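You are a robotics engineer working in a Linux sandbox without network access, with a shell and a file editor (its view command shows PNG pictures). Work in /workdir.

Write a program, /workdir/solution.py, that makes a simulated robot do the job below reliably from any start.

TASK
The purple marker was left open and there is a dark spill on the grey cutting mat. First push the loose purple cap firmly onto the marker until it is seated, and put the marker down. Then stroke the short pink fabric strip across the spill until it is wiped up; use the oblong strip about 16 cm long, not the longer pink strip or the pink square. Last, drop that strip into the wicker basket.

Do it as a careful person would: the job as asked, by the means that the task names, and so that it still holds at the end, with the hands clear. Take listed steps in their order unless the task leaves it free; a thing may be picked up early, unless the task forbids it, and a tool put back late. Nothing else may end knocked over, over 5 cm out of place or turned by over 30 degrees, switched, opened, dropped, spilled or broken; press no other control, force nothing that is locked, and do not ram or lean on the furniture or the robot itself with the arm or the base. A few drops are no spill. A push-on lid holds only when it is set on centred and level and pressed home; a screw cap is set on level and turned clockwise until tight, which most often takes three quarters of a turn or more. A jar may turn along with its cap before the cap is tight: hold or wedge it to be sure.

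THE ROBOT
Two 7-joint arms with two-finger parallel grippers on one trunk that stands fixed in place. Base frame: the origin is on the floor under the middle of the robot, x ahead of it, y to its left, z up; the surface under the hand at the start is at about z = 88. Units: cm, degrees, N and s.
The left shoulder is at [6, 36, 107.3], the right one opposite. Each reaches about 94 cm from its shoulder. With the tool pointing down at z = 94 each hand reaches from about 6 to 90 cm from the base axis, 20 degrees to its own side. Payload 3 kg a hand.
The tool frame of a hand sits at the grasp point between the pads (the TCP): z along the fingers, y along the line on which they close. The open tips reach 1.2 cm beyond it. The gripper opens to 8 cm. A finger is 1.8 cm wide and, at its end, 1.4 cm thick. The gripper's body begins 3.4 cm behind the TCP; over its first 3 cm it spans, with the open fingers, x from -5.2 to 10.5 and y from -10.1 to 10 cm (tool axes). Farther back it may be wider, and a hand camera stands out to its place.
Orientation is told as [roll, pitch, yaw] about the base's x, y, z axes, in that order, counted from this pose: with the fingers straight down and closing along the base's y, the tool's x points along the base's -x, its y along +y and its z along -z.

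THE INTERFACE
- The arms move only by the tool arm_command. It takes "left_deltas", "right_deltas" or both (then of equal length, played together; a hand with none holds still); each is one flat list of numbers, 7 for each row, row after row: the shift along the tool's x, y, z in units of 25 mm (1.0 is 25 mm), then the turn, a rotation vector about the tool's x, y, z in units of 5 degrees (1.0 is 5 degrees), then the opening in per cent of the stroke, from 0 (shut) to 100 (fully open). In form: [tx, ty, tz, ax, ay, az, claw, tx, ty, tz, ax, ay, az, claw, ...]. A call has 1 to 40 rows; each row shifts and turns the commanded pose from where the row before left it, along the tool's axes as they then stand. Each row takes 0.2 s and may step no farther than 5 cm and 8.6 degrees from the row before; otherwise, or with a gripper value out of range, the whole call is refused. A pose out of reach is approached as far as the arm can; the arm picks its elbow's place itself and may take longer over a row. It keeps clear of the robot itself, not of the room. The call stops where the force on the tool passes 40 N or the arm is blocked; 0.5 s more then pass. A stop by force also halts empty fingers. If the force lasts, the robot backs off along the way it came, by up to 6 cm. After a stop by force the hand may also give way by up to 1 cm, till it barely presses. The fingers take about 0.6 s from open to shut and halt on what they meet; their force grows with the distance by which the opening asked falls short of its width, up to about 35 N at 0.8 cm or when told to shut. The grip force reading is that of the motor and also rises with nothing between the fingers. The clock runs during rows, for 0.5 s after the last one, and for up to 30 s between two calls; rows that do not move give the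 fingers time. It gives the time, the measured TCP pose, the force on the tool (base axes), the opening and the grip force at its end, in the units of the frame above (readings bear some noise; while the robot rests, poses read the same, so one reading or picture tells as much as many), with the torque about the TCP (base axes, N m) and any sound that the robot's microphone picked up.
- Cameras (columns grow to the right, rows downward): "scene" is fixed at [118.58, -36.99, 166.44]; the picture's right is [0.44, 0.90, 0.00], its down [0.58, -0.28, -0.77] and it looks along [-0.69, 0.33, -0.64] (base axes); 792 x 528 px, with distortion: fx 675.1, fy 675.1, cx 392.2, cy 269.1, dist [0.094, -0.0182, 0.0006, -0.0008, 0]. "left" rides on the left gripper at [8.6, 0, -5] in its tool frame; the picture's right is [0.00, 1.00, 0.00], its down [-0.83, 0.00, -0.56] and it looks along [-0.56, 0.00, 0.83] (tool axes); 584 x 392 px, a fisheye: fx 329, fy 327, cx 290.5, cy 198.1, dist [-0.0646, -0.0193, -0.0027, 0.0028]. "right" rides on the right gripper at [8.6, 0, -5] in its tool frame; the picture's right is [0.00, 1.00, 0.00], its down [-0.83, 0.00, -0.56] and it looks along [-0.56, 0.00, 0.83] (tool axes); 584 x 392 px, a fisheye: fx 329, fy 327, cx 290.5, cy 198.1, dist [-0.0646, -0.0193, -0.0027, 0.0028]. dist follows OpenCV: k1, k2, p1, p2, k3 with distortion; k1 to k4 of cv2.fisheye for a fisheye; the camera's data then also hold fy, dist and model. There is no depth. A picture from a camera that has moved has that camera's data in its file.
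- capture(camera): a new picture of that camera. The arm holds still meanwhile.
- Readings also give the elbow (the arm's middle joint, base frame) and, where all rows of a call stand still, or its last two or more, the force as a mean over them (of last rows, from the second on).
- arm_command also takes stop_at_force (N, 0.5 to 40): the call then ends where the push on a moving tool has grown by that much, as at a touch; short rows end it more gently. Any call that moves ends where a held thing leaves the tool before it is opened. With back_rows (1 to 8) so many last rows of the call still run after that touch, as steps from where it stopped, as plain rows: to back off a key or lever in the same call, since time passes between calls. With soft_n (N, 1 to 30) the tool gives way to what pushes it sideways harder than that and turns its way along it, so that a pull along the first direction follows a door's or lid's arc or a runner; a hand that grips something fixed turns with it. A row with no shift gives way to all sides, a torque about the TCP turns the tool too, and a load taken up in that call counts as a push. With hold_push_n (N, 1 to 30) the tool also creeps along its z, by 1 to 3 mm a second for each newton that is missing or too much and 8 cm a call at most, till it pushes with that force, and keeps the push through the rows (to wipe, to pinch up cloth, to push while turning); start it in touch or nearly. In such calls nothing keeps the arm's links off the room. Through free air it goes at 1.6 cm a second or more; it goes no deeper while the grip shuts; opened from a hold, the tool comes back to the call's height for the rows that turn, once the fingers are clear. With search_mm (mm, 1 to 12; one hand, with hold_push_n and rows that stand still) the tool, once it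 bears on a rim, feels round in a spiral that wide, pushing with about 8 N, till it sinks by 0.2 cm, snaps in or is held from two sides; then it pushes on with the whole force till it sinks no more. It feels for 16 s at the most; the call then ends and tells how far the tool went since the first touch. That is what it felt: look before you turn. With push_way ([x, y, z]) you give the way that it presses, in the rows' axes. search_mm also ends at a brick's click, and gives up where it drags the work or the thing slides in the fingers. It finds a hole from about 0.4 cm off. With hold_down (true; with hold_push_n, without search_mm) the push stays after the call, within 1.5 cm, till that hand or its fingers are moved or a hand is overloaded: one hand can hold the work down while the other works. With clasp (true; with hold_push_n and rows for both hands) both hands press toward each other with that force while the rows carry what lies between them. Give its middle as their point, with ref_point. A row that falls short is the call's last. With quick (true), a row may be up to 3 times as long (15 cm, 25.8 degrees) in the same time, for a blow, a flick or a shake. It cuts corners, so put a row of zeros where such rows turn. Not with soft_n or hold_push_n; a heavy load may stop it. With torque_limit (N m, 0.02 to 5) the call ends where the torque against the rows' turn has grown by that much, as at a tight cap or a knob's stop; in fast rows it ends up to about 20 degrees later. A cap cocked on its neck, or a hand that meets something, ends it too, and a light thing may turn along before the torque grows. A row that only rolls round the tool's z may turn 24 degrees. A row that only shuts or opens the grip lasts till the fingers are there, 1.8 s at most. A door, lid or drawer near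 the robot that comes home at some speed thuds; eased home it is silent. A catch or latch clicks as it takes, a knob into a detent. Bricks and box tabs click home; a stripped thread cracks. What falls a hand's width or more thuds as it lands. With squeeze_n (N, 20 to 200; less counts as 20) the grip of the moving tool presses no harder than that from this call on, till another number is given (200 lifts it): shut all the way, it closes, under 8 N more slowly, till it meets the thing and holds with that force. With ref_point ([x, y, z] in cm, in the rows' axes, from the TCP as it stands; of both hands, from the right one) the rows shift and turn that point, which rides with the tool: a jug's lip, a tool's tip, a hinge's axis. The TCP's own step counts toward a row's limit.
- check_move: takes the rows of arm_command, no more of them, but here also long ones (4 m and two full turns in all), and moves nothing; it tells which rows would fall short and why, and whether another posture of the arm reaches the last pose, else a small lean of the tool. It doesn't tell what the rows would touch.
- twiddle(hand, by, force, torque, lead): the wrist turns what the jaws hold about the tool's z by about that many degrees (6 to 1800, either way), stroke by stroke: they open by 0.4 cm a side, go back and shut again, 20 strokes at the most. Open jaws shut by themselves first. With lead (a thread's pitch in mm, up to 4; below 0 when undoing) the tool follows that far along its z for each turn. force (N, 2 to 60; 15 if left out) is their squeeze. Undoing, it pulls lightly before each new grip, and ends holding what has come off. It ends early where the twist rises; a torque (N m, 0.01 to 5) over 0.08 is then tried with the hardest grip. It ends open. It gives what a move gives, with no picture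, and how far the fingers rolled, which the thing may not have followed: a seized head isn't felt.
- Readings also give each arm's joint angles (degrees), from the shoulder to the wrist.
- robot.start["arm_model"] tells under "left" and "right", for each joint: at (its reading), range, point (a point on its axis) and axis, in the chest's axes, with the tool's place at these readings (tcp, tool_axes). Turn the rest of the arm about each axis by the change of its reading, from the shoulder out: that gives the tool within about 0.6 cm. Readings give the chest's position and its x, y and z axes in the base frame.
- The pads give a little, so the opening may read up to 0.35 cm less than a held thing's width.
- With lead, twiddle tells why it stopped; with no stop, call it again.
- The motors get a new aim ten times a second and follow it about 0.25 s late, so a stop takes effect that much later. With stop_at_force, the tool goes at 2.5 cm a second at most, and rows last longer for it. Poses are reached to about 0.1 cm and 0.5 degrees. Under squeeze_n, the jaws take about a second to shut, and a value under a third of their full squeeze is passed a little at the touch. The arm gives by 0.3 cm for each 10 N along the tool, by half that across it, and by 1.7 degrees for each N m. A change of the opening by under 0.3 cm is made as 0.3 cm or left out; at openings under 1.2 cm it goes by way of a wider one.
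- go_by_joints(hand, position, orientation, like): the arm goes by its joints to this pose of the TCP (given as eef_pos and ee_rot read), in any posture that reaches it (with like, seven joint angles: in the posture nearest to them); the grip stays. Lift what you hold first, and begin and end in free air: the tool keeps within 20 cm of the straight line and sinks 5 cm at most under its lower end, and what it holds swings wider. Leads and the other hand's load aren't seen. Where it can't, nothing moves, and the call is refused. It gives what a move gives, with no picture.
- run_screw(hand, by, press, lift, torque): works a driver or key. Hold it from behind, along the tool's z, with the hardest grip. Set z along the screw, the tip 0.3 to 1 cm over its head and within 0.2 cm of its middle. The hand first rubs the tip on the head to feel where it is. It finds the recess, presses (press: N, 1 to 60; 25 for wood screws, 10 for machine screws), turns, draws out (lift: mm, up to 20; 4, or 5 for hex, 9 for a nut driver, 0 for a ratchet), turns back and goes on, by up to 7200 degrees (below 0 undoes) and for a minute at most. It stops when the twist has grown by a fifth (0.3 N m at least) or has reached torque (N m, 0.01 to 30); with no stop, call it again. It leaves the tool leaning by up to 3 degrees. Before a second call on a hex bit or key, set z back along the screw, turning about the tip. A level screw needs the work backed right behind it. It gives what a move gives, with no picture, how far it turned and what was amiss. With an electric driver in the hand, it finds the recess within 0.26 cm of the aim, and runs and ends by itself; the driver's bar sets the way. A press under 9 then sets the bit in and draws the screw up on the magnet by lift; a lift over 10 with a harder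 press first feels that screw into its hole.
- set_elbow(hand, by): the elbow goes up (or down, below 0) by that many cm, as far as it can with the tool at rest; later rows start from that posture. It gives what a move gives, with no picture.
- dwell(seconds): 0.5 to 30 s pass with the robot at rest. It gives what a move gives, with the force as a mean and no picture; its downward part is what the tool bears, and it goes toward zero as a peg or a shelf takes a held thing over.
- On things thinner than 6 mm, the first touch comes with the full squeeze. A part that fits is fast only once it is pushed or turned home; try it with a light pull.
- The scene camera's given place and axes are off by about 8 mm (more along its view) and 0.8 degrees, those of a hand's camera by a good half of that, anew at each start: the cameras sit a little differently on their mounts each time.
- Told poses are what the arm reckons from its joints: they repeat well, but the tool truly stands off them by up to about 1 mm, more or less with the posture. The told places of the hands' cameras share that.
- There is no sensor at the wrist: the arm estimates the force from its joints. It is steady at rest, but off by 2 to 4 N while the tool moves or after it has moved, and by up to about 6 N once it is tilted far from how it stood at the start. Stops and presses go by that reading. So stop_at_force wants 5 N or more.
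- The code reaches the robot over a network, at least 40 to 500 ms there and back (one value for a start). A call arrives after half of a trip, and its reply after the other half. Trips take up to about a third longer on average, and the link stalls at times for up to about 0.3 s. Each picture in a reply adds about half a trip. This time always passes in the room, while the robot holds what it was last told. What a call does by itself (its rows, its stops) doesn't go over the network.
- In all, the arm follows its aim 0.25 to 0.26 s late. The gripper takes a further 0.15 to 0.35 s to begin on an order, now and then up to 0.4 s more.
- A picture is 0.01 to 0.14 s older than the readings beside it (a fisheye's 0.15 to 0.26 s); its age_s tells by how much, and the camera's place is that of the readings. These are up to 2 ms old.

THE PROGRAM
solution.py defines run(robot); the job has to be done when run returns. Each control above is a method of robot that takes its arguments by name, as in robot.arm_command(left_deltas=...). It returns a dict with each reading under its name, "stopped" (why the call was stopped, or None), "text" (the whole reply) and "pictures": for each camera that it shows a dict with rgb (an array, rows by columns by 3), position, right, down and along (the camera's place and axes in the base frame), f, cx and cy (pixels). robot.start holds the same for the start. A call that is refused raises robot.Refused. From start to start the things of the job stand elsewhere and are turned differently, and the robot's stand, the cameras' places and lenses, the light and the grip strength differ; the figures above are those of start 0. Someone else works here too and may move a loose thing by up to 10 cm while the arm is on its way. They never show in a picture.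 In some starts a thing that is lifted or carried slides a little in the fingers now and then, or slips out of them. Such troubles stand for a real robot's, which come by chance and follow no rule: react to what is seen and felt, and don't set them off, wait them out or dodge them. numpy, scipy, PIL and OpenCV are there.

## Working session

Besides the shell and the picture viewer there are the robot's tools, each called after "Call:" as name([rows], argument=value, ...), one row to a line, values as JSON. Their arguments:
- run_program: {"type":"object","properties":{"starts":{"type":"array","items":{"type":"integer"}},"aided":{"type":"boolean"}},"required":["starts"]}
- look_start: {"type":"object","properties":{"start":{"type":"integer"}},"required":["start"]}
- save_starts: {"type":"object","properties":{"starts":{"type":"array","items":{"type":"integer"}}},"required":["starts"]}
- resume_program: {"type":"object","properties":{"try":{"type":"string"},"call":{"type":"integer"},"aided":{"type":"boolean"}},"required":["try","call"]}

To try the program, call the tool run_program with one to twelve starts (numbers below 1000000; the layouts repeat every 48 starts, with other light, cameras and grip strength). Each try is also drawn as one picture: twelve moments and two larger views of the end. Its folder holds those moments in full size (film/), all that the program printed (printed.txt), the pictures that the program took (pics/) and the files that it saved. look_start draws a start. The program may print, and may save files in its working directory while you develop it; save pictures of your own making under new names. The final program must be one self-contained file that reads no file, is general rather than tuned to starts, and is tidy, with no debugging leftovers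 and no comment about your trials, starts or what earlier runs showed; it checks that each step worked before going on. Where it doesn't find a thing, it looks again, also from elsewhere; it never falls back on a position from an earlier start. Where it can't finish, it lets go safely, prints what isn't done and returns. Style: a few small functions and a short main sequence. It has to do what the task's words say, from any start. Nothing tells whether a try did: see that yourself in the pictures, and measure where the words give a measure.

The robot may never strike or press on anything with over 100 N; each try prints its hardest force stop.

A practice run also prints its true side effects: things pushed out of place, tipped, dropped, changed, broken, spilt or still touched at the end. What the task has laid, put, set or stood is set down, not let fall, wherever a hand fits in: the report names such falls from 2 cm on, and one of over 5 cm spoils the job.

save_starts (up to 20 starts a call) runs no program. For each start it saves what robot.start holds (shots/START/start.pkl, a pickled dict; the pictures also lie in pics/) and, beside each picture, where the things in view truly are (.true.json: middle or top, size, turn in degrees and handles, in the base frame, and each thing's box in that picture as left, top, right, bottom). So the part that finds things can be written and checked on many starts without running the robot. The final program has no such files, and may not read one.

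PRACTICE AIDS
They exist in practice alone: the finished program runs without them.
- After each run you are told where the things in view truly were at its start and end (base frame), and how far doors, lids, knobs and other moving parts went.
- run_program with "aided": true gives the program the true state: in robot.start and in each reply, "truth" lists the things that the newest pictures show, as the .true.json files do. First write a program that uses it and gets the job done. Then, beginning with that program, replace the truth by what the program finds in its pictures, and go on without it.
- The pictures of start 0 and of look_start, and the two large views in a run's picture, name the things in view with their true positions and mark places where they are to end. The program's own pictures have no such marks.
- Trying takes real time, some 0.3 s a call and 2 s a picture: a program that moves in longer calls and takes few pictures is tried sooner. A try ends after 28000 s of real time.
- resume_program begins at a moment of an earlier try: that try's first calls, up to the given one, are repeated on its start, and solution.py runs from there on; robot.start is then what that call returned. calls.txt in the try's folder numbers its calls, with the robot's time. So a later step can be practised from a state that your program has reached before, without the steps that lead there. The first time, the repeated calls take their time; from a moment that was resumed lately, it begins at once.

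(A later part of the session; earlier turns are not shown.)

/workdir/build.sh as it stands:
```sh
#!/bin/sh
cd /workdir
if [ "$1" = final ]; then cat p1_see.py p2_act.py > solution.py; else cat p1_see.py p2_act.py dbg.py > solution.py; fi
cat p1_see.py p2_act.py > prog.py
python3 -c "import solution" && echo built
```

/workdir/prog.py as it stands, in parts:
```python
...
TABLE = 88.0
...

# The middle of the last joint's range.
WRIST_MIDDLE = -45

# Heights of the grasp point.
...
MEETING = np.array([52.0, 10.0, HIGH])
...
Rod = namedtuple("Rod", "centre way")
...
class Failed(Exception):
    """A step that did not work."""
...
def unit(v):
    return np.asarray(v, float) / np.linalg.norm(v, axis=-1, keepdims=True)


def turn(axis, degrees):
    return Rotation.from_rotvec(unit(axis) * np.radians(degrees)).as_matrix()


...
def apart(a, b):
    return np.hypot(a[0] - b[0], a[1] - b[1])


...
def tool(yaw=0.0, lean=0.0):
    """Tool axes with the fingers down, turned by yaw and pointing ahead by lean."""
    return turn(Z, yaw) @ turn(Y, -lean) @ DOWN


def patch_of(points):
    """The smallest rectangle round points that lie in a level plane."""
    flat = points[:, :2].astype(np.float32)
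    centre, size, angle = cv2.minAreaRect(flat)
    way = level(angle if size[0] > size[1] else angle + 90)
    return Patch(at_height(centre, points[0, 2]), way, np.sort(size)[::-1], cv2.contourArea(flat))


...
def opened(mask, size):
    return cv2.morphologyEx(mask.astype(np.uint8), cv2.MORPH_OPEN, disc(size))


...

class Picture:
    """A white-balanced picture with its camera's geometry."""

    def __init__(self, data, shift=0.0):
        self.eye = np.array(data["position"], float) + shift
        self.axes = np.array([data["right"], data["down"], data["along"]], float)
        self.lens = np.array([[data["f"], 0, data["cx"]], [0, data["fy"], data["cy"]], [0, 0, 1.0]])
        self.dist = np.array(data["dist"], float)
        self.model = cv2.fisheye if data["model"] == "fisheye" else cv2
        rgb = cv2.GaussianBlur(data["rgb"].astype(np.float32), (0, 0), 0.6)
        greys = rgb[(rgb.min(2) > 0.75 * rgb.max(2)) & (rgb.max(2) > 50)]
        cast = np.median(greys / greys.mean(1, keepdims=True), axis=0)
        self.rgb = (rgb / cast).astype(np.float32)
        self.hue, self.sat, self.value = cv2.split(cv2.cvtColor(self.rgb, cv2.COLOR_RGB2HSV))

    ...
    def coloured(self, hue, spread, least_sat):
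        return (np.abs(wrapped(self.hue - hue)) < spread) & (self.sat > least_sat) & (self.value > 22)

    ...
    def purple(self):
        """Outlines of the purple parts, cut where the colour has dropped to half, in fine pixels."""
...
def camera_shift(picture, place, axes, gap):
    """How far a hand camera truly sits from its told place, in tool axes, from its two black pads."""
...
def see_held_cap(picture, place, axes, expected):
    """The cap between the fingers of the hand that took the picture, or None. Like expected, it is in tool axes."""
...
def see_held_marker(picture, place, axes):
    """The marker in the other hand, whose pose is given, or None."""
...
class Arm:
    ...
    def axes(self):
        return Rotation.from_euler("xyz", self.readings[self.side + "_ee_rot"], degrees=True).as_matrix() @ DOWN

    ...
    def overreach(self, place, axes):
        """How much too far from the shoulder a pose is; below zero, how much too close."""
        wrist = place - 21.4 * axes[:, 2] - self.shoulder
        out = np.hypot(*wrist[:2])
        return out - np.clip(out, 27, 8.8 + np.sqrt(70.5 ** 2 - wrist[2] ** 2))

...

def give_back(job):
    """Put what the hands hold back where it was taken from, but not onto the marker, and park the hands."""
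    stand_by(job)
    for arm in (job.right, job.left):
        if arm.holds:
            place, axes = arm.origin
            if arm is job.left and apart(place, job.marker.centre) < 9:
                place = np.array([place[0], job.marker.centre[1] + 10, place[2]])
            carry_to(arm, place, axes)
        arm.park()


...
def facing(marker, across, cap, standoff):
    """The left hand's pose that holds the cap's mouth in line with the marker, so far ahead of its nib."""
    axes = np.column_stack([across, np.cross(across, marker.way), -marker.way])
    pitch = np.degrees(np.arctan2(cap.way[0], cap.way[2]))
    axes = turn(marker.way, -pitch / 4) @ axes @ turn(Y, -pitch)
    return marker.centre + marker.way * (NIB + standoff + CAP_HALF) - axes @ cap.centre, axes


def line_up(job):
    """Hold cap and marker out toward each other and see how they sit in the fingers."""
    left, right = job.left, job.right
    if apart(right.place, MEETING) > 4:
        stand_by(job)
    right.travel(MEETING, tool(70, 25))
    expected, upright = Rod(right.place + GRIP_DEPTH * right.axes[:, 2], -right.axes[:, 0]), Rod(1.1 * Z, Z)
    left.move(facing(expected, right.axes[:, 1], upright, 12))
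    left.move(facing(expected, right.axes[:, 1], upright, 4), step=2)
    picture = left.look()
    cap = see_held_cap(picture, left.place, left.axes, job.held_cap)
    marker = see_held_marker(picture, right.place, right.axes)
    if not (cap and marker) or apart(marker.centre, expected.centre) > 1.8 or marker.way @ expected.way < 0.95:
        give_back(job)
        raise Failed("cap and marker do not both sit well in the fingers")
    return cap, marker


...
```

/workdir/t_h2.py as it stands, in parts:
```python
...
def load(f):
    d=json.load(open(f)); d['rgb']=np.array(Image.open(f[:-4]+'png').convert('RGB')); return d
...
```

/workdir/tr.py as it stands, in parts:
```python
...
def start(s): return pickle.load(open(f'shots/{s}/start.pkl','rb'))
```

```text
truly, at the start (base frame, cm): purple fabric marker middle [45.1, 10.3, 88.5], turned -96.0 degrees; short pink fabric strip middle [82.4, 9.4, 88.3], its own corners [[80.7, 17.8, 88.3], [77.8, 2.1, 88.3], [84.0, 1.0, 88.3], [87.0, 16.7, 88.3]], 100% lying open; wicker basket middle [45.3, -13.0, 93.5], turned 80.0 degrees; thread tension dial middle [71.3, -35.1, 112.3], turned to 90.0 degrees (shut 0.0, open 180.0); green dotted scrap middle [44.3, -17.9, 88.8], its own corners [[47.7, -20.6, 88.9], [45.8, -13.9, 88.9], [41.0, -15.1, 88.8], [42.9, -21.9, 88.8]], 100% lying open; start and stop key middle [71.9, -34.5, 105.5], slid to -0.0 (shut 0.0, open 0.3); red dotted scrap middle [45.1, -7.8, 88.8], its own corners [[44.4, -12.1, 88.8], [49.3, -7.1, 88.9], [45.8, -3.5, 88.8], [40.9, -8.5, 88.8]], 100% lying open; backstitch key middle [71.7, -36.9, 105.5], slid to -0.0 (shut 0.0, open 0.3); blue star square middle [57.3, -15.1, 88.0], its own corners [[51.7, -9.2, 88.0], [51.5, -20.6, 88.0], [62.8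, -20.9, 88.0], [63.0, -9.5, 88.0]], 100% lying open; purple marker cap middle [41.8, 20.7, 89.8], turned -96.0 degrees; pink flower square middle [55.3, -29.0, 88.0], its own corners [[51.1, -22.1, 88.0], [48.5, -33.2, 88.0], [59.6, -35.8, 88.0], [62.1, -24.7, 88.0]], 100% lying open
truly, at the end (base frame, cm): purple fabric marker middle [43.1, 15.1, 88.6], turned 84.0 degrees; short pink fabric strip middle [44.1, -13.2, 89.8], its own corners [[39.7, -12.4, 89.1], [41.2, -12.0, 90.1], [42.4, -13.4, 89.5], [43.8, -12.2, 88.9]], 29% lying open; wicker basket middle [44.8, -13.3, 93.5], turned 81.0 degrees; green dotted scrap middle [43.9, -18.3, 88.9], its own corners [[47.3, -21.0, 88.9], [45.3, -14.2, 88.8], [40.5, -15.5, 88.8], [42.4, -22.3, 88.8]], 100% lying open; red dotted scrap middle [44.5, -8.1, 88.8], its own corners [[43.8, -12.4, 88.8], [48.7, -7.4, 88.9], [45.1, -3.9, 88.8], [40.3, -8.9, 88.8]], 100% lying open; blue star square middle [56.8, -15.3, 88.0], its own corners [[51.1, -9.5, 88.0], [51.1, -20.9, 88.0], [62.4, -21.0, 88.0], [62.5, -9.7, 88.0]], 100% lying open; thread tension dial middle [71.3, -35.1, 112.3], turned to 90.0 degrees (shut 0.0, open 180.0); pink flower square middle [55.1, -29.1, 88.0], its own corners [[50.7, -22.3, 88.0], [48.4, -33.5, 88.0], [59.5, -35.8, 88.0], [61.8, -24.7, 88.0]], 100% lying open; bobbin middle [69.1, -21.8, 88.6], turned -96.0 degrees; bobbin cover middle [69.4, -35.9, 95.5], slid to 0.0 (shut 0.0, open 3.4); purple marker cap middle [48.7, 14.5, 88.6], turned 84.0 degrees; bobbin middle [71.3, -36.1, 94.7], turned -96.0 degrees; bobbin middle [73.1, -23.4, 88.6], turned -96.0 degrees
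truly, parts that move: thread tension dial turns from 0 (shut) to 180 (open) degrees: 90 at the start, 90 to 90 on the way, 90 at the end; start and stop key slides from 0 (shut) to 3 (open) mm: -0 at the start, -0 to -0 on the way, -0 at the end; backstitch key slides from 0 (shut) to 3 (open) mm: -0 at the start, -0 to -0 on the way, -0 at the end; sewing speed slider slides from 0 (shut) to 44 (open) mm: 0 at the start, 0 to 0 on the way, 0 at the end; stitch length dial turns from 0 (shut) to 180 (open) degrees: 60 at the start, 60 to 60 on the way, 60 at the end; bobbin winder shaft turns from 0 (shut) to 360 (open) degrees: 0 at the start, 0 to 0 on the way, 0 at the end; bobbin winder lever slides from 0 (shut) to 12 (open) mm: 0 at the start, 0 to 0 on the way, 0 at the end; feed dog switch slides from 0 (shut) to 20 (open) mm: 0 at the start, 0 to 0 on the way, 0 at the end
Trying to cap the marker and put it down: it lay where the hand could not take it.
Trying to cap the marker and put it down: a held thing slipped out of the fingers.
Trying to cap the marker and put it down: a held thing slipped out of the fingers.
Trying to cap the marker and put it down: a held thing slipped out of the fingers.
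Done.
```

View /workdir/runs/034_start4346/film.png

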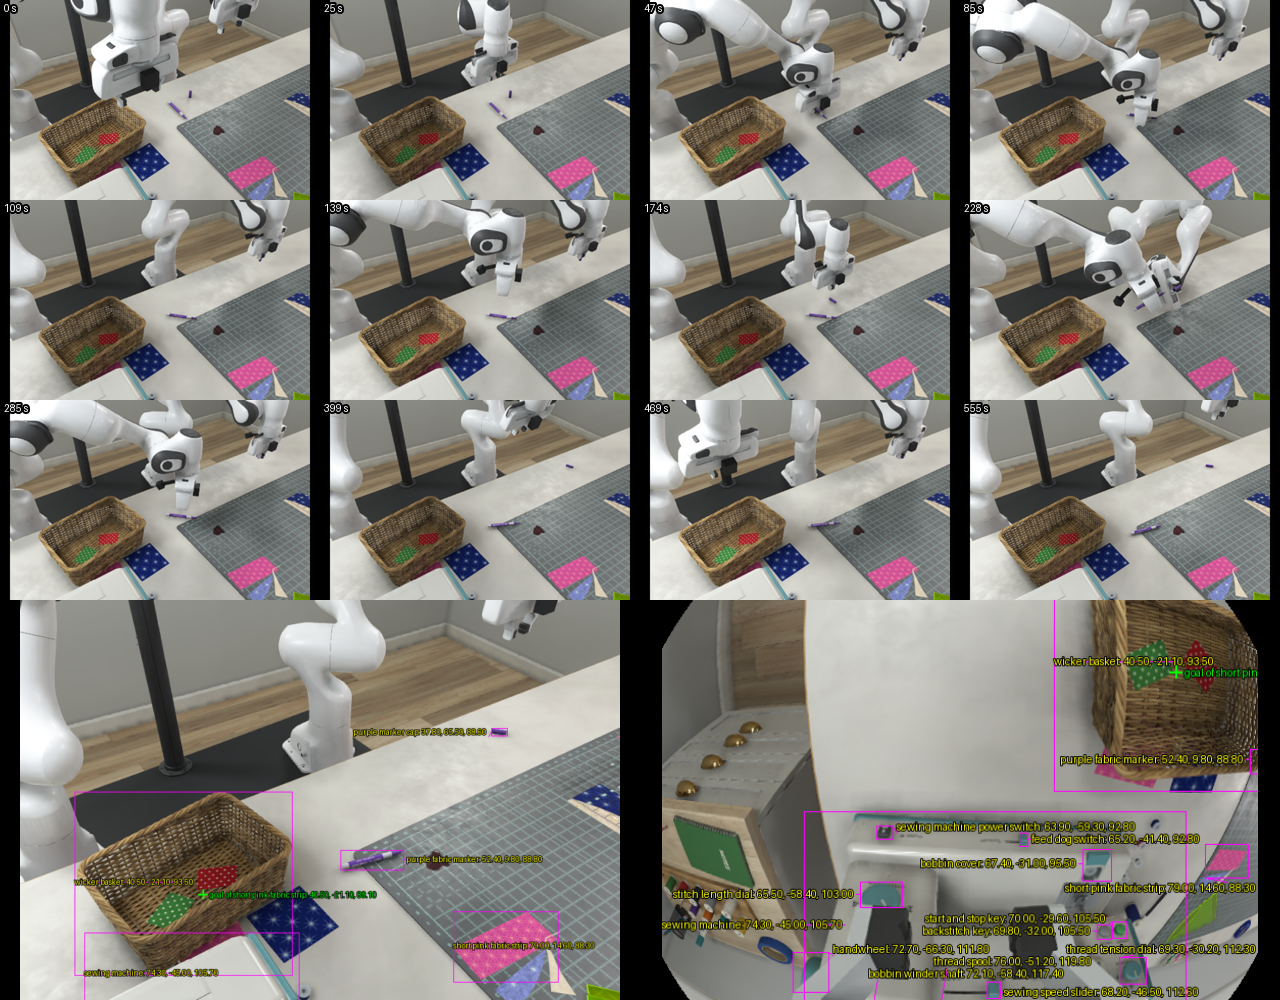

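```bash
cd /workdir && cp solution.py final_v2.py && awk '{printf "%s:%.0f%s ", $1, $2, ($4=="capture"?"c":"")}' runs/034_start4346/calls.txt | cut -c1-1500; echo; python3 - <<'E'
import glob,json,numpy as np
caps=[l.split()[0] for l in open('/workdir/runs/034_start4346/calls.txt') if 'capture' in l]
fs=sorted(f for f in glob.glob('/workdir/runs/034_start4346/pics/*.json') if '000_' not in f)
print(len(caps),len(fs))
out=[]
for c,f in zip(caps,fs):
    d=json.load(open(f)); r,dn,al=map(np.array,(d['right'],d['down'],d['along']))
    x=-0.83*dn-0.56*al; z=-0.56*dn+0.83*al; t=np.array(d['position'])-8.6*x+5*z
    if t[2]<92 or abs(z[2])<0.7 or 105<t[2]<112: out.append('%s %s %s z%s'%(c,f.split('/')[-1][:5],t.round().astype(int).tolist(),z.round(1).tolist()))
print('\n'.join(out).replace(', ',','))
E
```

```text
1:3 2:5 3:5c 4:6 5:12 6:12c 7:17 8:17c 9:21 10:21c 11:25 12:25c 13:26 14:26c 15:27 16:27c 17:28 18:31 19:31c 20:32 21:33 22:36 23:38 24:38c 25:42 26:42c 27:43 28:43c 29:44 30:47 31:47c 32:48 33:50 34:50 35:53 36:54 37:56 38:57c 39:59 40:60c 41:61 42:62c 43:62 44:66 45:66c 46:68 47:69 48:70 49:71 50:72 51:75 52:75c 53:78 54:79c 55:80 56:80c 57:81 58:85 59:85c 60:86 61:87 62:88 63:90 64:93 65:94 66:95c 67:98 68:100 69:102 70:103 71:105 72:109 73:113 74:115 75:116 76:117 77:120 78:121 79:124 80:124c 81:125 82:125c 83:126 84:129 85:129c 86:130 87:131 88:134 89:136 90:136c 91:139 92:139c 93:140 94:140c 95:141 96:145 97:145c 98:146 99:147 100:148 101:150 102:154 103:155 104:156c 105:159 106:161 107:163 108:164 109:166 110:170 111:174 112:175 113:176 114:177 115:177c 116:183 117:183c 118:190 119:190c 120:191 121:194 122:194c 123:195 124:197 125:200 126:202 127:202c 128:205 129:205c 130:206 131:206c 132:207 133:210 134:210c 135:212 136:213 137:214 138:217 139:220 140:221 141:221c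 142:228 143:229 144:232 145:234 146:234c 147:237 148:240 149:242 150:243 151:244 152:250 153:253 154:255 155:256 156:258 157:260 158:262 159:264 160:264c 161:266 162:266c 163:266 164:270 165:270c 166:271 167:272 168:276 169:279 170:279c 171:283 172:283c 173:284 174:284c 175:285 176:288 177:288c 178:290 179:292 180:293 181:295 182:296 183:299 184:299c 185:302 186:302c 187:303 188:303c 189:304 190:308 191:308c 192:309 193:311 194:312 195:315 196:316 197:316c 198:320 199:321 200:322 201:325 202:325c 203:328 204

89 89
19 024_l [38,25,91] z[0.0,-0.0,-1.0]
31 039_r [42,14,90] z[0.0,0.0,-1.0]
45 056_r [47,14,90] z[0.0,0.0,-1.0]
59 073_r [46,14,90] z[0.0,0.0,-1.0]
66 081_l [56,22,108] z[-0.3,-0.9,-0.4]
85 105_l [38,25,91] z[0.0,-0.0,-1.0]
97 119_r [46,13,89] z[0.0,-0.0,-1.0]
104 128_l [56,22,108] z[-0.3,-0.9,-0.4]
122 149_l [42,24,90] z[-0.3,-0.0,-1.0]
134 162_r [46,13,89] z[-0.0,0.0,-1.0]
141 170_l [56,22,108] z[-0.3,-0.9,-0.4]
146 176_l [56,22,108] z[-0.3,-0.9,-0.4]
165 198_l [42,23,90] z[-0.3,-0.0,-1.0]
177 211_r [46,14,90] z[0.0,0.0,-1.0]
191 226_r [49,11,90] z[0.0,0.0,-1.0]
197 232_l [56,22,108] z[-0.3,-0.8,-0.4]
209 245_r [50,11,90] z[0.0,0.0,-1.0]
215 252_l [56,22,108] z[-0.3,-0.9,-0.4]
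234 273_l [41,23,90] z[-0.3,-0.0,-1.0]
254 294_s [100,-40,154] z[-0.8,0.6,-0.1]
269 310_s [100,-40,154] z[-0.8,0.6,-0.1]
278 319_l [37,65,89] z[0.2,0.1,-1.0]
290 332_r [50,11,90] z[0.0,0.0,-1.0]
296 338_l [56,22,108] z[-0.3,-0.9,-0.4]
307 350_r [53,10,90] z[0.0,0.0,-1.0]
313 356_l [56,22,108] z[-0.3,-0.9,-0.4]
318 362_l [56,22,108] z[-0.3,-0.9,-0.4]
```

```bash
cd /workdir && python3 - <<'E'
from PIL import Image, ImageDraw
ns=['081','128','170','176','232','252','338','356','362']
W=Image.new('RGB',(5*240,2*332))
for i,n in enumerate(ns):
    im=Image.open(f'runs/034_start4346/pics/{n}_left.png').crop((170,60,410,392)); ImageDraw.Draw(im).text((3,3),n,fill='red'); W.paste(im,(i%5*240,i//5*332))
W.save('v/a.png')
E
cat > solution.py <<'E'
def run(robot):
    print(robot.start['text'][:900])
E
```

```text
(no output)
```

View /workdir/v/a.png

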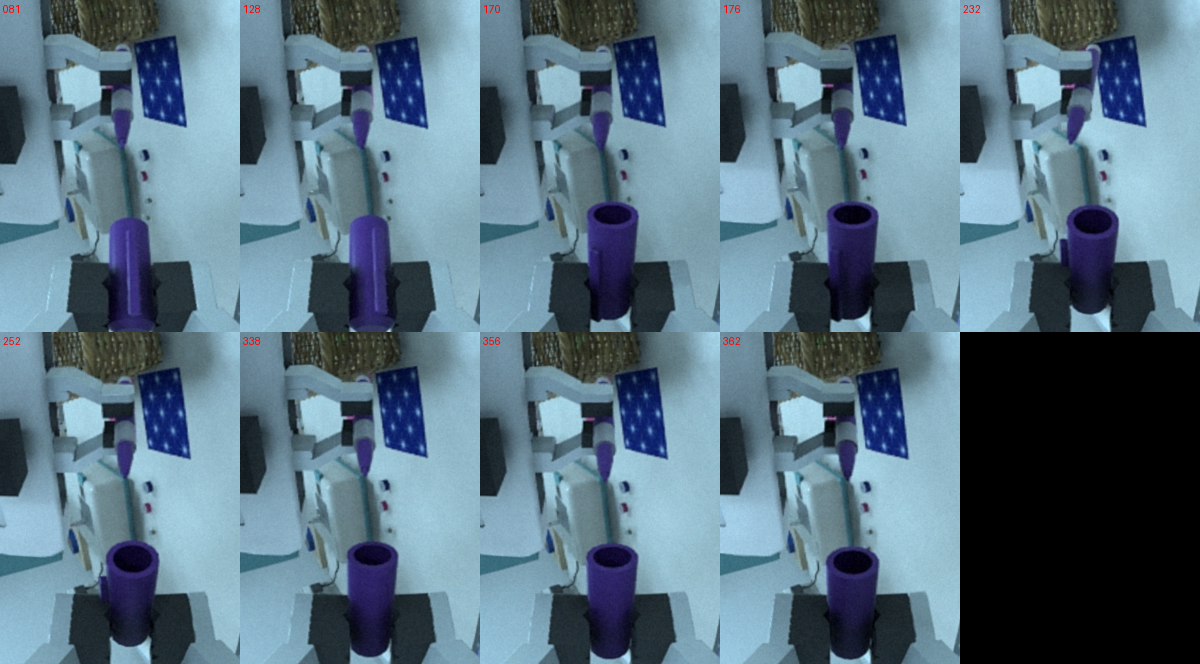

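Call:
resume_program(try="034_start4346", call=142)

```text
start 4346: the program ran to its end; ended at 228 s after 0 calls; force stops 0; side effects: marker/cap tipped; marker is still touched; marker/cap is still touched; picture: runs/035_start4346/film.png
truly, at the start (base frame, cm): purple fabric marker middle [41.8, 14.4, 88.5], turned -94.0 degrees; short pink fabric strip middle [79.0, 14.6, 88.3], its own corners [[77.1, 23.0, 88.3], [74.7, 7.2, 88.3], [80.9, 6.3, 88.3], [83.4, 22.1, 88.3]], 100% lying open; wicker basket middle [40.5, -21.1, 93.5], turned 96.0 degrees; thread tension dial middle [69.3, -30.2, 112.3], turned to 90.0 degrees (shut 0.0, open 180.0); thread take-up lever middle [70.2, -33.9, 114.1], slid to 0.0 (shut -0.1, open 4.0); start and stop key middle [70.0, -29.6, 105.5], slid to -0.0 (shut 0.0, open 0.3); backstitch key middle [69.8, -32.0, 105.5], slid to -0.0 (shut 0.0, open 0.3); needle bar middle [74.0, -31.6, 102.9], slid to 0.0 (shut 0.0, open 3.0); presser bar middle [75.7, -31.6, 102.3], slid to 0.8 (shut 0.0, open 0.8); bobbin cover middle [67.4, -31.0, 95.5], slid to 0.0 (shut 0.0, open 3.4); sewing speed slider middle [68.2, -46.5, 112.6], slid to 0.0 (shut 0.0, open 4.4); presser foot middle [75.2, -31.6, 97.3], slid to -0.0 (shut 0.0, open 0.4); bobbin middle [69.4, -31.2, 94.7], turned -94.0 degrees; purple marker cap middle [38.1, 24.7, 89.8], turned -94.0 degrees; bobbin middle [66.7, -16.9, 88.6], turned -94.0 degrees; bobbin middle [70.8, -18.4, 88.6], turned -94.0 degrees
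truly, at the end (base frame, cm): purple fabric marker middle [52.0, 10.2, 102.2], turned -67.0 degrees; short pink fabric strip middle [79.0, 14.6, 88.3], its own corners [[77.1, 23.0, 88.3], [74.7, 7.2, 88.3], [80.9, 6.3, 88.3], [83.4, 22.1, 88.3]], 100% lying open; wicker basket middle [40.5, -21.1, 93.5], turned 96.0 degrees; purple marker cap middle [55.0, 20.3, 105.4], turned 3.0 degrees; blue star square middle [54.7, -10.6, 88.0], its own corners [[48.9, -4.9, 88.0], [49.1, -16.3, 88.0], [60.5, -16.3, 88.0], [60.3, -4.9, 88.0]], 100% lying open; red dotted scrap middle [38.9, -16.1, 88.8], its own corners [[39.4, -20.5, 88.8], [42.7, -14.3, 88.9], [38.4, -11.8, 88.8], [35.0, -18.0, 88.8]], 100% lying open; bobbin middle [66.7, -16.9, 88.6], turned -94.0 degrees; blue fabric offcut middle [84.4, 13.4, 88.3], its own corners [[83.4, 18.7, 88.3], [83.2, 6.6, 88.3], [86.9, 6.5, 88.3], [85.9, 13.4, 88.3]], 100% lying open; bobbin middle [70.8, -18.4, 88.6], turned -94.0 degrees; cream fabric offcut middle [84.7, 19.0, 88.4], its own corners [[82.7, 23.7, 88.4], [82.5, 20.1, 88.4], [88.3, 13.1, 88.3], [90.8, 15.6, 88.3]], 100% lying open; pink flower square middle [53.2, -24.5, 88.0], its own corners [[48.7, -17.8, 88.0], [46.5, -29.0, 88.0], [57.7, -31.3, 88.0], [59.9, -20.1, 88.0]], 100% lying open; empty bobbin middle [75.1, -17.5, 88.6], turned -94.0 degrees; green dotted scrap middle [41.0, -26.0, 88.8], its own corners [[45.0, -27.7, 88.9], [41.3, -21.8, 88.8], [37.0, -24.3, 88.8], [40.7, -30.3, 88.8]], 100% lying open; empty bobbin middle [79.2, -19.0, 88.6], turned -94.0 degrees; start and stop key middle [70.0, -29.6, 105.5], slid to -0.0 (shut 0.0, open 0.3); bobbin cover middle [67.4, -31.0, 95.5], slid to 0.0 (shut 0.0, open 3.4)
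truly, parts that move: thread tension dial turns from 0 (shut) to 180 (open) degrees: 90 at the start, 90 to 90 on the way, 90 at the end; thread take-up lever slides from -1 (shut) to 40 (open) mm: 0 at the start, 0 to 0 on the way, 0 at the end; start and stop key slides from 0 (shut) to 3 (open) mm: -0 at the start, -0 to -0 on the way, -0 at the end; backstitch key slides from 0 (shut) to 3 (open) mm: -0 at the start, -0 to -0 on the way, -0 at the end; needle bar slides from 0 (shut) to 30 (open) mm: 0 at the start, 0 to 0 on the way, 0 at the end; presser bar slides from 0 (shut) to 8 (open) mm: 8 at the start, 8 to 8 on the way, 8 at the end; bobbin cover slides from 0 (shut) to 34 (open) mm: 0 at the start, 0 to 0 on the way, 0 at the end; sewing speed slider slides from 0 (shut) to 44 (open) mm: 0 at the start, 0 to 0 on the way, 0 at the end
clock: 227.9
left_eef_pos: [54.11, 20.95, 105.04]
left_ee_rot: [-118.2, -7.3, 83.1]
left_wrist_force: [-5.4, -0.4, -2.7]
left_torque: [-0.3, 0.44, -0.05]
left_finger_gap: 1.11
left_gripper_force: 25.0
left_joint angles: [-78.6, 71.3, 74.6, 157.2, 138.2, 82.1, -156.7]
left_elbow: [19.9, 64.5, 115.3]
right_eef_pos: [51.97, 10.05, 103.0]
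right_ee_rot: [0.0, -25.1, 70.1]
right_wrist_force: [-1.5, -1.4, 0.8]
right_torque: [0.09, 0.03, 0.15]
right_finger_gap: 0.94
right_gripper_force: 25.1
right_joint angles: [-15.7, 22.7, 61.9, 118.1, -16.0, 29.1, -17.2]
right_elbow: [23.09, -33.3, 135.01]
left joints allow a turn about the tool's z of: [80.0, -290.0]
the left forearm leant on something, up to 43 N
chest position: [0.0, 0.01, 107.3]
chest axes: [[1.0, 0.0, 0.0], [0.0, 1.0, 0.0], [0.0, 0.0, 1.0]]
stops so far: 1
stopped in row 18 (left hand): the arm was blocked; the commanded pose is now the
```

```bash
cd /workdir && cp final_v2.py solution.py && grep -h "push_cap_on rows" runs/024_start13/log.txt runs/027_start19/log.txt | sed -e 's/ F \[.* q / q /' | cut -c1-170 | sed -n '1p;5p'; cat > t_h4.py <<'E'
from prog import *
import json
from PIL import Image
np.set_printoptions(precision=2,suppress=True)
def load(f):
    d=json.load(open(f)); d['rgb']=np.array(Image.open(f[:-4]+'png').convert('RGB')); return d
def pose(d):
    r,dn,al=map(np.array,(d['right'],d['down'],d['along']))
    x=unit(-0.829*dn-0.559*al); z=unit(-0.559*dn+0.829*al); return np.array(d['position'])-8.6*x+5*z, np.c_[x,r,z]
D='runs/034_start4346/pics/'
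d=load(D+'000_left.json'); sh=camera_shift(Picture(d),*pose(d),8.0); print(sh)
tiles=[]
RA=tool(70,25)
for i,n in enumerate(['081','128','170','176','232','252','338','356','362']):
    d=load(D+n+'_left.json'); t,R=pose(d); p=Picture(d,R@sh)
    exp=Rod(1.1*Z,Z) if i<2 else Rod(np.array([-0.7,0,-0.85])@tool(0,-15),np.array([-1.,0,0])@tool(0,-15))
    c=see_held_cap(p,t,R,exp); m=see_held_marker(p,MEETING,RA)
    print(n,c and (c.centre,c.way),m and ((m.centre-MEETING)@RA,m.way@RA))
    im=cv2.resize(np.clip(p.rgb*1.2,0,255).astype(np.uint8),None,fx=2,fy=2)
    for o in p.purple(): cv2.polylines(im,[(o*2+.5).astype(np.int32)],True,(0,255,0))
    tiles.append(im[160:560,520:760])
Image.fromarray(np.vstack([np.hstack(tiles[:5]),np.hstack(tiles[4:])])).save('v/a.png')
E
python3 t_h4.py | sed 's/array//g'
```

```text
71 t85.0 L _run>close_marker>push_cap_on rows 14  [54.54,18.93,106.32] [-101.7,-28.5,54.2] q [3,-8,6,157,146,75,-102] 
75 t95.4 L _run>close_marker>push_cap_on rows 6 {'hold_push_n': 18} [53.36,15.06,104.06] [-102.5,-28.7,56.7] q [6,-4,9,158,156,77,-108] 
[-0.54 -0.25  1.19]
081 None None
128 None (([-1.73,  0.  ,  0.57]), ([-0.99, -0.  ,  0.17]))
170 (([0.42, 0.  , 1.79]), ([ 0.96,  0.  , -0.26])) (([-1.66,  0.  ,  0.23]), ([-0.98, -0.  ,  0.19]))
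176 None (([-1.49,  0.  ,  0.26]), ([-0.98, -0.  ,  0.18]))
232 None (([-1.6 ,  0.  ,  0.57]), ([-1.  ,  0.  ,  0.04]))
252 None (([-1.68,  0.  ,  0.9 ]), ([-1.  ,  0.  ,  0.04]))
338 None (([-1.69, -0.  ,  0.77]), ([-1.  ,  0.  ,  0.05]))
356 (([-0.71, -0.  ,  2.91]), ([ 0.88, -0.  , -0.48])) (([-1.56, -0.  ,  0.57]), ([-1.  , -0.  ,  0.04]))
362 None (([-1.7 ,  0.  ,  0.25]), ([-0.98,  0.  ,  0.18]))
```

View /workdir/v/a.png

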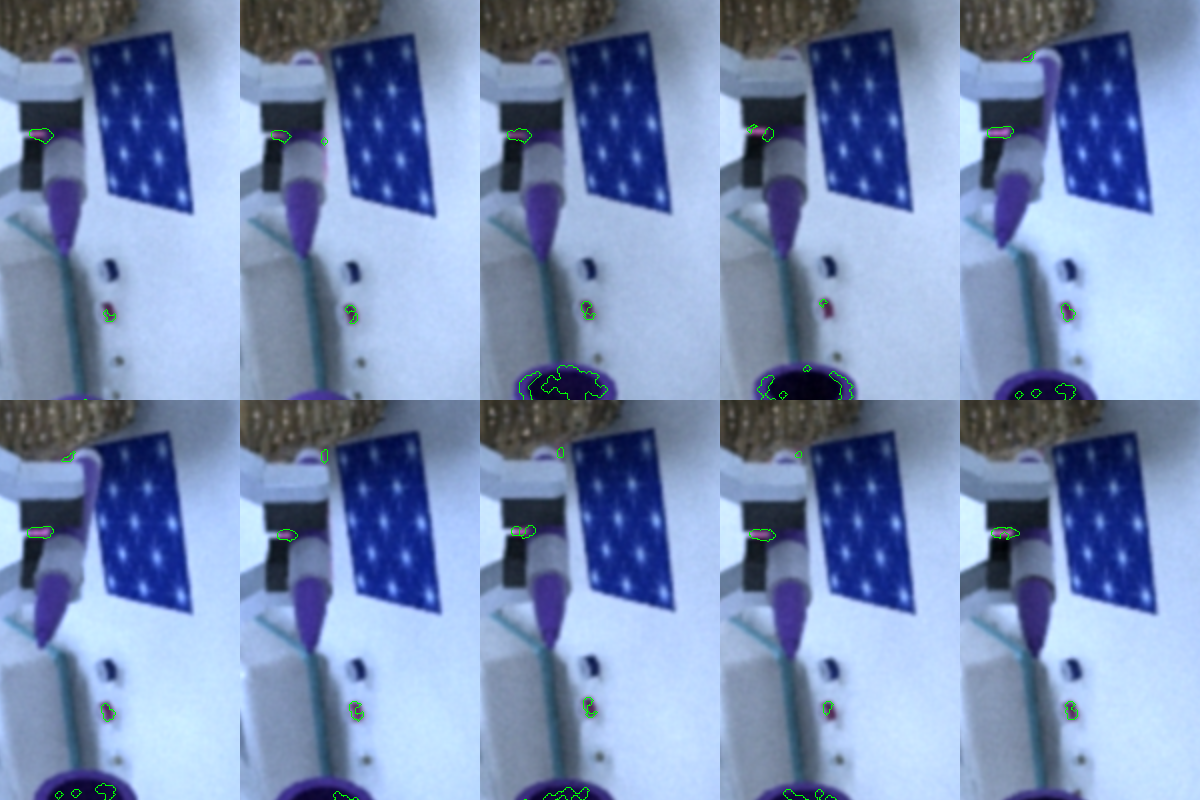

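```bash
cd /workdir && python3 - <<'E'
s=open('p1_see.py').read()
old=s[s.index("        rgb = cv2.GaussianBlur(data"):s.index("        self.hue, self.sat, self.value")]
s=s.replace(old,'''        self.rgb = white_balanced(cv2.GaussianBlur(data["rgb"].astype(np.float32), (0, 0), 0.6))
''')
s=s.replace('''class Picture:
''','''def white_balanced(rgb):
    """Take out the colour cast, judged by ever paler pixels: table, mat and robot are nearly grey."""
    lit, cast = rgb[rgb.max(2) > 50][::7], np.ones(3)
    for paleness in (0.5, 0.65, 0.75, 0.75):
        greys = lit[(lit / cast).min(1) > paleness * (lit / cast).max(1)]
        cast = np.median(greys / greys.mean(1, keepdims=True), axis=0)
    return (rgb / cast).astype(np.float32)


class Picture:
''')
open('p1_see.py','w').write(s)
s=open('p2_act.py').read()
old=s[s.index("    if not (cap and marker) or apart("):s.index("        give_back(job)\n        raise Failed(\"cap and marker")]
s=s.replace(old,'''    straight = marker and apart(marker.centre, expected.centre) < 1.8 and marker.way @ expected.way > 0.95
    if not (cap and straight and wrist_of(*facing(marker, right.axes[:, 1], cap, 0))[2] > LOWEST_WRIST):
''')
s=s.replace("wrist = place - 21.4 * axes[:, 2] - self.shoulder","wrist = wrist_of(place, axes) - self.shoulder")
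open('p2_act.py','w').write(s)
s=open('p1_see.py').read()
s=s.replace('''def patch_of(points):''','''def wrist_of(place, axes):
    return place - 21.4 * axes[:, 2]


def patch_of(points):''')
s=s.replace('''# The middle of the last joint's range.
WRIST_MIDDLE = -45
''','''# The middle of the last joint's range, and the wrist's height that keeps the forearm off the table.
WRIST_MIDDLE = -45
LOWEST_WRIST = TABLE + 10.5
''')
open('p1_see.py','w').write(s)
E
./build.sh final && python3 t_h4.py | sed 's/array//g' && python3 - <<'E'
from prog import *
RA=tool(70,25)
for tilt in (-10,0,10):
    m=Rod(MEETING+0.8*RA[:,2],RA@turn(Y,tilt)@[-1,0,0])
    print(tilt,[(p,round(float(wrist_of(*facing(m,RA[:,1],Rod(np.array([.46,0,1.]),turn(Y,p)@Z),0))[2]),1)) for p in (60,75,85,95,105)])
m=Rod(MEETING+RA@[-1.66,0,.23],RA@[-.98,0,.19]); print('failed case',wrist_of(*facing(m,RA[:,1],Rod(np.array([.42,0,1.79]),np.array([.96,0,-.26])),0)))
E
cat > t_wb.py <<'E'
import prog as N, final_v2 as O, json, glob, numpy as np, cv2
from PIL import Image
from multiprocessing import Pool
cv2.setNumThreads(1)
def one(f):
    d=json.load(open(f)); d['rgb']=np.array(Image.open(f[:-4]+'png').convert('RGB'))
    n,o=N.Picture(d),O.Picture(d); raw=cv2.GaussianBlur(d['rgb'].astype(np.float32),(0,0),0.6).sum((0,1))
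    cn,co=raw/n.rgb.sum((0,1)),raw/o.rgb.sum((0,1))
    m=N.opened(n.coloured(268,27,0.4),5)>0
    return f,cn,co,(np.median(n.hue[m]),np.median(o.hue[m])) if m.sum()>150 else None
if __name__=='__main__':
    fs=[f for f in glob.glob('runs/02[2-9]*/pics/*.json')+glob.glob('runs/03[24]*/pics/*.json')+glob.glob('shots/*/pics/*.json') if 'true' not in f]
    R=Pool(4).map(one,fs,20); import pickle; pickle.dump(R,open('wb.pkl','wb'))
    H=np.array([r[3] for r in R if r[3]]); print(len(R),'hue new',np.percentile(H[:,0],[0,1,50,99,100]).round(),'old',np.percentile(H[:,1],[0,1,50,99,100]).round())
    D=np.array([np.abs(r[1]-r[2]).max() for r in R]); print('cast change',np.percentile(D,[50,90,99,100]).round(3))
    from collections import Counter
    print(Counter((r[0].split('/')[1],r[0].split('_')[-1][0]) for r,d in zip(R,D) if d>0.02))
E
nproc; python3 t_wb.py
```

```text
built
[-0.54 -0.25  1.19]
081 (([0.01, 0.  , 1.14]), ([-0.01,  0.  ,  1.  ])) (([ 0.27, -0.  ,  0.69]), ([-1., -0., -0.]))
128 (([0.04, 0.  , 1.19]), ([-0.,  0.,  1.])) (([0.45, 0.  , 0.64]), ([-1.,  0., -0.]))
170 (([0.59, 0.  , 1.04]), ([0.97, 0.  , 0.23])) (([ 0.4 , -0.  ,  0.57]), ([-1.  ,  0.  , -0.01]))
176 (([0.62, 0.  , 1.09]), ([0.99, 0.  , 0.14])) (([0.21, 0.  , 0.72]), ([-1.  ,  0.  , -0.01]))
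232 (([ 0.85, -0.  ,  1.18]), ([ 0.98, -0.  , -0.2 ])) (([ 0.88, -0.  ,  0.89]), ([-0.99,  0.  , -0.15]))
252 (([ 0.8 , -0.  ,  1.13]), ([ 0.98, -0.  , -0.21])) (([0.65, 0.  , 0.63]), ([-1., -0., -0.]))
338 (([0.37, 0.  , 0.96]), ([0.97, 0.  , 0.23])) (([ 0.53, -0.  ,  0.66]), ([-1.  ,  0.  ,  0.02]))
356 (([ 0.34, -0.  ,  0.92]), ([ 0.97, -0.  ,  0.24])) (([ 0.27, -0.  ,  0.64]), ([-1.  , -0.  ,  0.01]))
362 (([ 0.33, -0.  ,  0.96]), ([ 1. , -0. ,  0.1])) (([ 0.52, -0.  ,  0.74]), ([-1.  , -0.  , -0.01]))
-10 [(60, 109.6), (75, 104.9), (85, 101.7), (95, 98.7), (105, 96.0)]
0 [(60, 106.1), (75, 102.1), (85, 99.4), (95, 96.9), (105, 94.8)]
10 [(60, 102.6), (75, 99.3), (85, 97.2), (95, 95.3), (105, 93.7)]
failed case [35.26529323 22.98619145 94.44341328]
2
1493 hue new [259. 260. 262. 267. 268.] old [247. 249. 262. 267. 268.]
cast change [0.    0.001 0.134 0.233]
Counter({('034_start4346', 'l'): 37})
```

```bash
cd /workdir && cat > t_wb2.py <<'E'
import prog as N, json, glob, numpy as np, cv2, random
from PIL import Image
fs=[f for f in glob.glob('runs/03[24]*/pics/*.json') if 'true' not in f]; random.seed(0); random.shuffle(fs)
out={}
for f in fs[:120]:
    rgb=N.white_balanced(np.array(Image.open(f[:-4]+'png').convert('RGB')).astype(np.float32))
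    for c in [(1.25,1,.75),(.75,1.05,1.2),(1.1,.8,1.1),(.9,1.2,.9),(.35,.5,.6),(.6,.5,.38)]:
        r=N.white_balanced((rgb*c).astype(np.float32)); k=r.sum((0,1))/rgb.sum((0,1)); out.setdefault(c,[]).append(np.abs(k/k.mean()-1).max())
for c,v in out.items(): print(c,np.percentile(v,[50,95,100]).round(3))
E
python3 t_wb2.py; ./build.sh
```

```text
(1.25, 1, 0.75) [0.    0.002 0.003]
(0.75, 1.05, 1.2) [0.    0.002 0.002]
(1.1, 0.8, 1.1) [0.    0.001 0.001]
(0.9, 1.2, 0.9) [0.    0.001 0.001]
(0.35, 0.5, 0.6) [0.001 0.007 0.015]
(0.6, 0.5, 0.38) [0.001 0.01  0.02 ]
built
```

Call:
run_program(starts=[4346,6564], aided=true)

```text
start 4346: the program ran to its end; ended at 185 s after 97 calls; force stops 0; side effects: none; picture: runs/036_start4346/film.png
truly, at the start (base frame, cm): purple fabric marker middle [41.8, 14.4, 88.5], turned -94.0 degrees; short pink fabric strip middle [79.0, 14.6, 88.3], its own corners [[77.1, 23.0, 88.3], [74.7, 7.2, 88.3], [80.9, 6.3, 88.3], [83.4, 22.1, 88.3]], 100% lying open; wicker basket middle [40.5, -21.1, 93.5], turned 96.0 degrees; thread tension dial middle [69.3, -30.2, 112.3], turned to 90.0 degrees (shut 0.0, open 180.0); thread take-up lever middle [70.2, -33.9, 114.1], slid to 0.0 (shut -0.1, open 4.0); start and stop key middle [70.0, -29.6, 105.5], slid to -0.0 (shut 0.0, open 0.3); backstitch key middle [69.8, -32.0, 105.5], slid to -0.0 (shut 0.0, open 0.3); needle bar middle [74.0, -31.6, 102.9], slid to 0.0 (shut 0.0, open 3.0); presser bar middle [75.7, -31.6, 102.3], slid to 0.8 (shut 0.0, open 0.8); bobbin cover middle [67.4, -31.0, 95.5], slid to 0.0 (shut 0.0, open 3.4); sewing speed slider middle [68.2, -46.5, 112.6], slid to 0.0 (shut 0.0, open 4.4); presser foot middle [75.2, -31.6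, 97.3], slid to -0.0 (shut 0.0, open 0.4); bobbin middle [69.4, -31.2, 94.7], turned -94.0 degrees; purple marker cap middle [38.1, 24.7, 89.8], turned -94.0 degrees; bobbin middle [66.7, -16.9, 88.6], turned -94.0 degrees; bobbin middle [70.8, -18.4, 88.6], turned -94.0 degrees
truly, at the end (base frame, cm): purple fabric marker middle [39.6, 14.4, 88.6], turned -94.0 degrees; short pink fabric strip middle [40.4, -20.4, 89.7], its own corners [[38.9, -15.7, 90.4], [42.3, -20.9, 88.9], [42.7, -25.1, 88.9], [37.9, -21.9, 90.6]], 33% lying open; wicker basket middle [40.5, -21.1, 93.5], turned 96.0 degrees; green dotted scrap middle [41.0, -26.1, 88.8], its own corners [[45.0, -27.8, 88.9], [41.3, -21.8, 88.8], [37.0, -24.3, 88.8], [40.6, -30.3, 88.8]], 100% lying open; red dotted scrap middle [38.8, -16.1, 88.8], its own corners [[39.4, -20.4, 88.8], [42.7, -14.2, 88.9], [38.3, -11.8, 88.8], [35.0, -18.0, 88.8]], 100% lying open; start and stop key middle [70.0, -29.6, 105.5], slid to -0.0 (shut 0.0, open 0.3); backstitch key middle [69.8, -32.0, 105.5], slid to -0.0 (shut 0.0, open 0.3); pink flower square middle [53.2, -24.5, 88.0], its own corners [[48.7, -17.8, 88.0], [46.5, -29.0, 88.0], [57.7, -31.3, 88.0], [59.9, -20.1, 88.0]], 100% lying open; blue star square middle [54.7, -10.6, 88.0], its own corners [[48.9, -4.9, 88.0], [49.1, -16.3, 88.0], [60.5, -16.3, 88.0], [60.3, -4.9, 88.0]], 100% lying open; bobbin cover middle [67.4, -31.0, 95.5], slid to 0.0 (shut 0.0, open 3.4); needle bar middle [74.0, -31.6, 102.9], slid to 0.0 (shut 0.0, open 3.0); bobbin middle [69.4, -31.2, 94.7], turned -94.0 degrees; bobbin middle [66.7, -16.9, 88.6], turned -94.0 degrees; presser foot middle [75.2, -31.6, 97.3], slid to -0.0 (shut 0.0, open 0.4); bobbin middle [70.8, -18.4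, 88.6], turned -94.0 degrees
truly, parts that move: thread tension dial turns from 0 (shut) to 180 (open) degrees: 90 at the start, 90 to 90 on the way, 90 at the end; thread take-up lever slides from -1 (shut) to 40 (open) mm: 0 at the start, 0 to 0 on the way, 0 at the end; start and stop key slides from 0 (shut) to 3 (open) mm: -0 at the start, -0 to -0 on the way, -0 at the end; backstitch key slides from 0 (shut) to 3 (open) mm: -0 at the start, -0 to -0 on the way, -0 at the end; needle bar slides from 0 (shut) to 30 (open) mm: 0 at the start, 0 to 0 on the way, 0 at the end; presser bar slides from 0 (shut) to 8 (open) mm: 8 at the start, 8 to 8 on the way, 8 at the end; bobbin cover slides from 0 (shut) to 34 (open) mm: 0 at the start, 0 to 0 on the way, 0 at the end; sewing speed slider slides from 0 (shut) to 44 (open) mm: 0 at the start, 0 to 0 on the way, 0 at the end
[40 t74] Trying to cap the marker and put it down: a held thing slipped out of the fingers.
[97 t185] Done.

start 6564: the program ran to its end; ended at 199 s after 98 calls; force stops 0; side effects: none; picture: runs/036_start6564/film.png
truly, at the start (base frame, cm): purple fabric marker middle [45.1, 10.3, 88.5], turned -96.0 degrees; short pink fabric strip middle [82.4, 9.4, 88.3], its own corners [[80.7, 17.8, 88.3], [77.8, 2.1, 88.3], [84.0, 1.0, 88.3], [87.0, 16.7, 88.3]], 100% lying open; wicker basket middle [45.3, -13.0, 93.5], turned 80.0 degrees; thread tension dial middle [71.3, -35.1, 112.3], turned to 90.0 degrees (shut 0.0, open 180.0); green dotted scrap middle [44.3, -17.9, 88.8], its own corners [[47.7, -20.6, 88.9], [45.8, -13.9, 88.9], [41.0, -15.1, 88.8], [42.9, -21.9, 88.8]], 100% lying open; start and stop key middle [71.9, -34.5, 105.5], slid to -0.0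 (shut 0.0, open 0.3); red dotted scrap middle [45.1, -7.8, 88.8], its own corners [[44.4, -12.1, 88.8], [49.3, -7.1, 88.9], [45.8, -3.5, 88.8], [40.9, -8.5, 88.8]], 100% lying open; backstitch key middle [71.7, -36.9, 105.5], slid to -0.0 (shut 0.0, open 0.3); blue star square middle [57.3, -15.1, 88.0], its own corners [[51.7, -9.2, 88.0], [51.5, -20.6, 88.0], [62.8, -20.9, 88.0], [63.0, -9.5, 88.0]], 100% lying open; purple marker cap middle [41.8, 20.7, 89.8], turned -96.0 degrees; pink flower square middle [55.3, -29.0, 88.0], its own corners [[51.1, -22.1, 88.0], [48.5, -33.2, 88.0], [59.6, -35.8, 88.0], [62.1, -24.7, 88.0]], 100% lying open
truly, at the end (base frame, cm): purple fabric marker middle [43.3, 14.4, 88.6], turned -96.0 degrees; short pink fabric strip middle [43.7, -12.3, 89.7], its own corners [[43.9, -8.9, 88.9], [40.4, -13.2, 89.1], [43.2, -14.1, 89.0], [48.4, -10.3, 90.1]], 33% lying open; wicker basket middle [45.0, -13.2, 93.5], turned 81.0 degrees; green dotted scrap middle [44.1, -18.1, 88.8], its own corners [[47.5, -20.9, 88.9], [45.6, -14.1, 88.9], [40.7, -15.4, 88.8], [42.6, -22.1, 88.8]], 100% lying open; red dotted scrap middle [44.8, -7.9, 88.8], its own corners [[44.1, -12.2, 88.8], [49.0, -7.2, 88.9], [45.5, -3.6, 88.8], [40.6, -8.7, 88.8]], 100% lying open; blue star square middle [57.0, -15.2, 88.0], its own corners [[51.3, -9.4, 88.0], [51.2, -20.8, 88.0], [62.6, -21.0, 88.0], [62.7, -9.6, 88.0]], 100% lying open; thread tension dial middle [71.3, -35.1, 112.3], turned to 90.0 degrees (shut 0.0, open 180.0); pink flower square middle [55.2, -29.0, 88.0], its own corners [[50.9, -22.2, 88.0], [48.5, -33.4, 88.0], [59.6, -35.8, 88.0], [61.9, -24.7, 88.0]], 100% lying open; bobbin middle [69.1, -21.8, 88.6], turned -96.0 degrees;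 bobbin cover middle [69.4, -35.9, 95.5], slid to 0.0 (shut 0.0, open 3.4); purple marker cap middle [48.9, 13.7, 88.6], turned 88.0 degrees; bobbin middle [71.3, -36.1, 94.7], turned -96.0 degrees; bobbin middle [73.1, -23.4, 88.6], turned -96.0 degrees
truly, parts that move: thread tension dial turns from 0 (shut) to 180 (open) degrees: 90 at the start, 90 to 90 on the way, 90 at the end; start and stop key slides from 0 (shut) to 3 (open) mm: -0 at the start, -0 to -0 on the way, -0 at the end; backstitch key slides from 0 (shut) to 3 (open) mm: -0 at the start, -0 to -0 on the way, -0 at the end; sewing speed slider slides from 0 (shut) to 44 (open) mm: 0 at the start, 0 to 0 on the way, 0 at the end; stitch length dial turns from 0 (shut) to 180 (open) degrees: 60 at the start, 60 to 60 on the way, 60 at the end; bobbin winder shaft turns from 0 (shut) to 360 (open) degrees: 0 at the start, 0 to 0 on the way, 0 at the end; bobbin winder lever slides from 0 (shut) to 12 (open) mm: 0 at the start, 0 to 0 on the way, 0 at the end; feed dog switch slides from 0 (shut) to 20 (open) mm: 0 at the start, 0 to 0 on the way, 0 at the end
[24 t47] Trying to cap the marker and put it down: it lay where the hand could not take it.
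[98 t199] Done.
```

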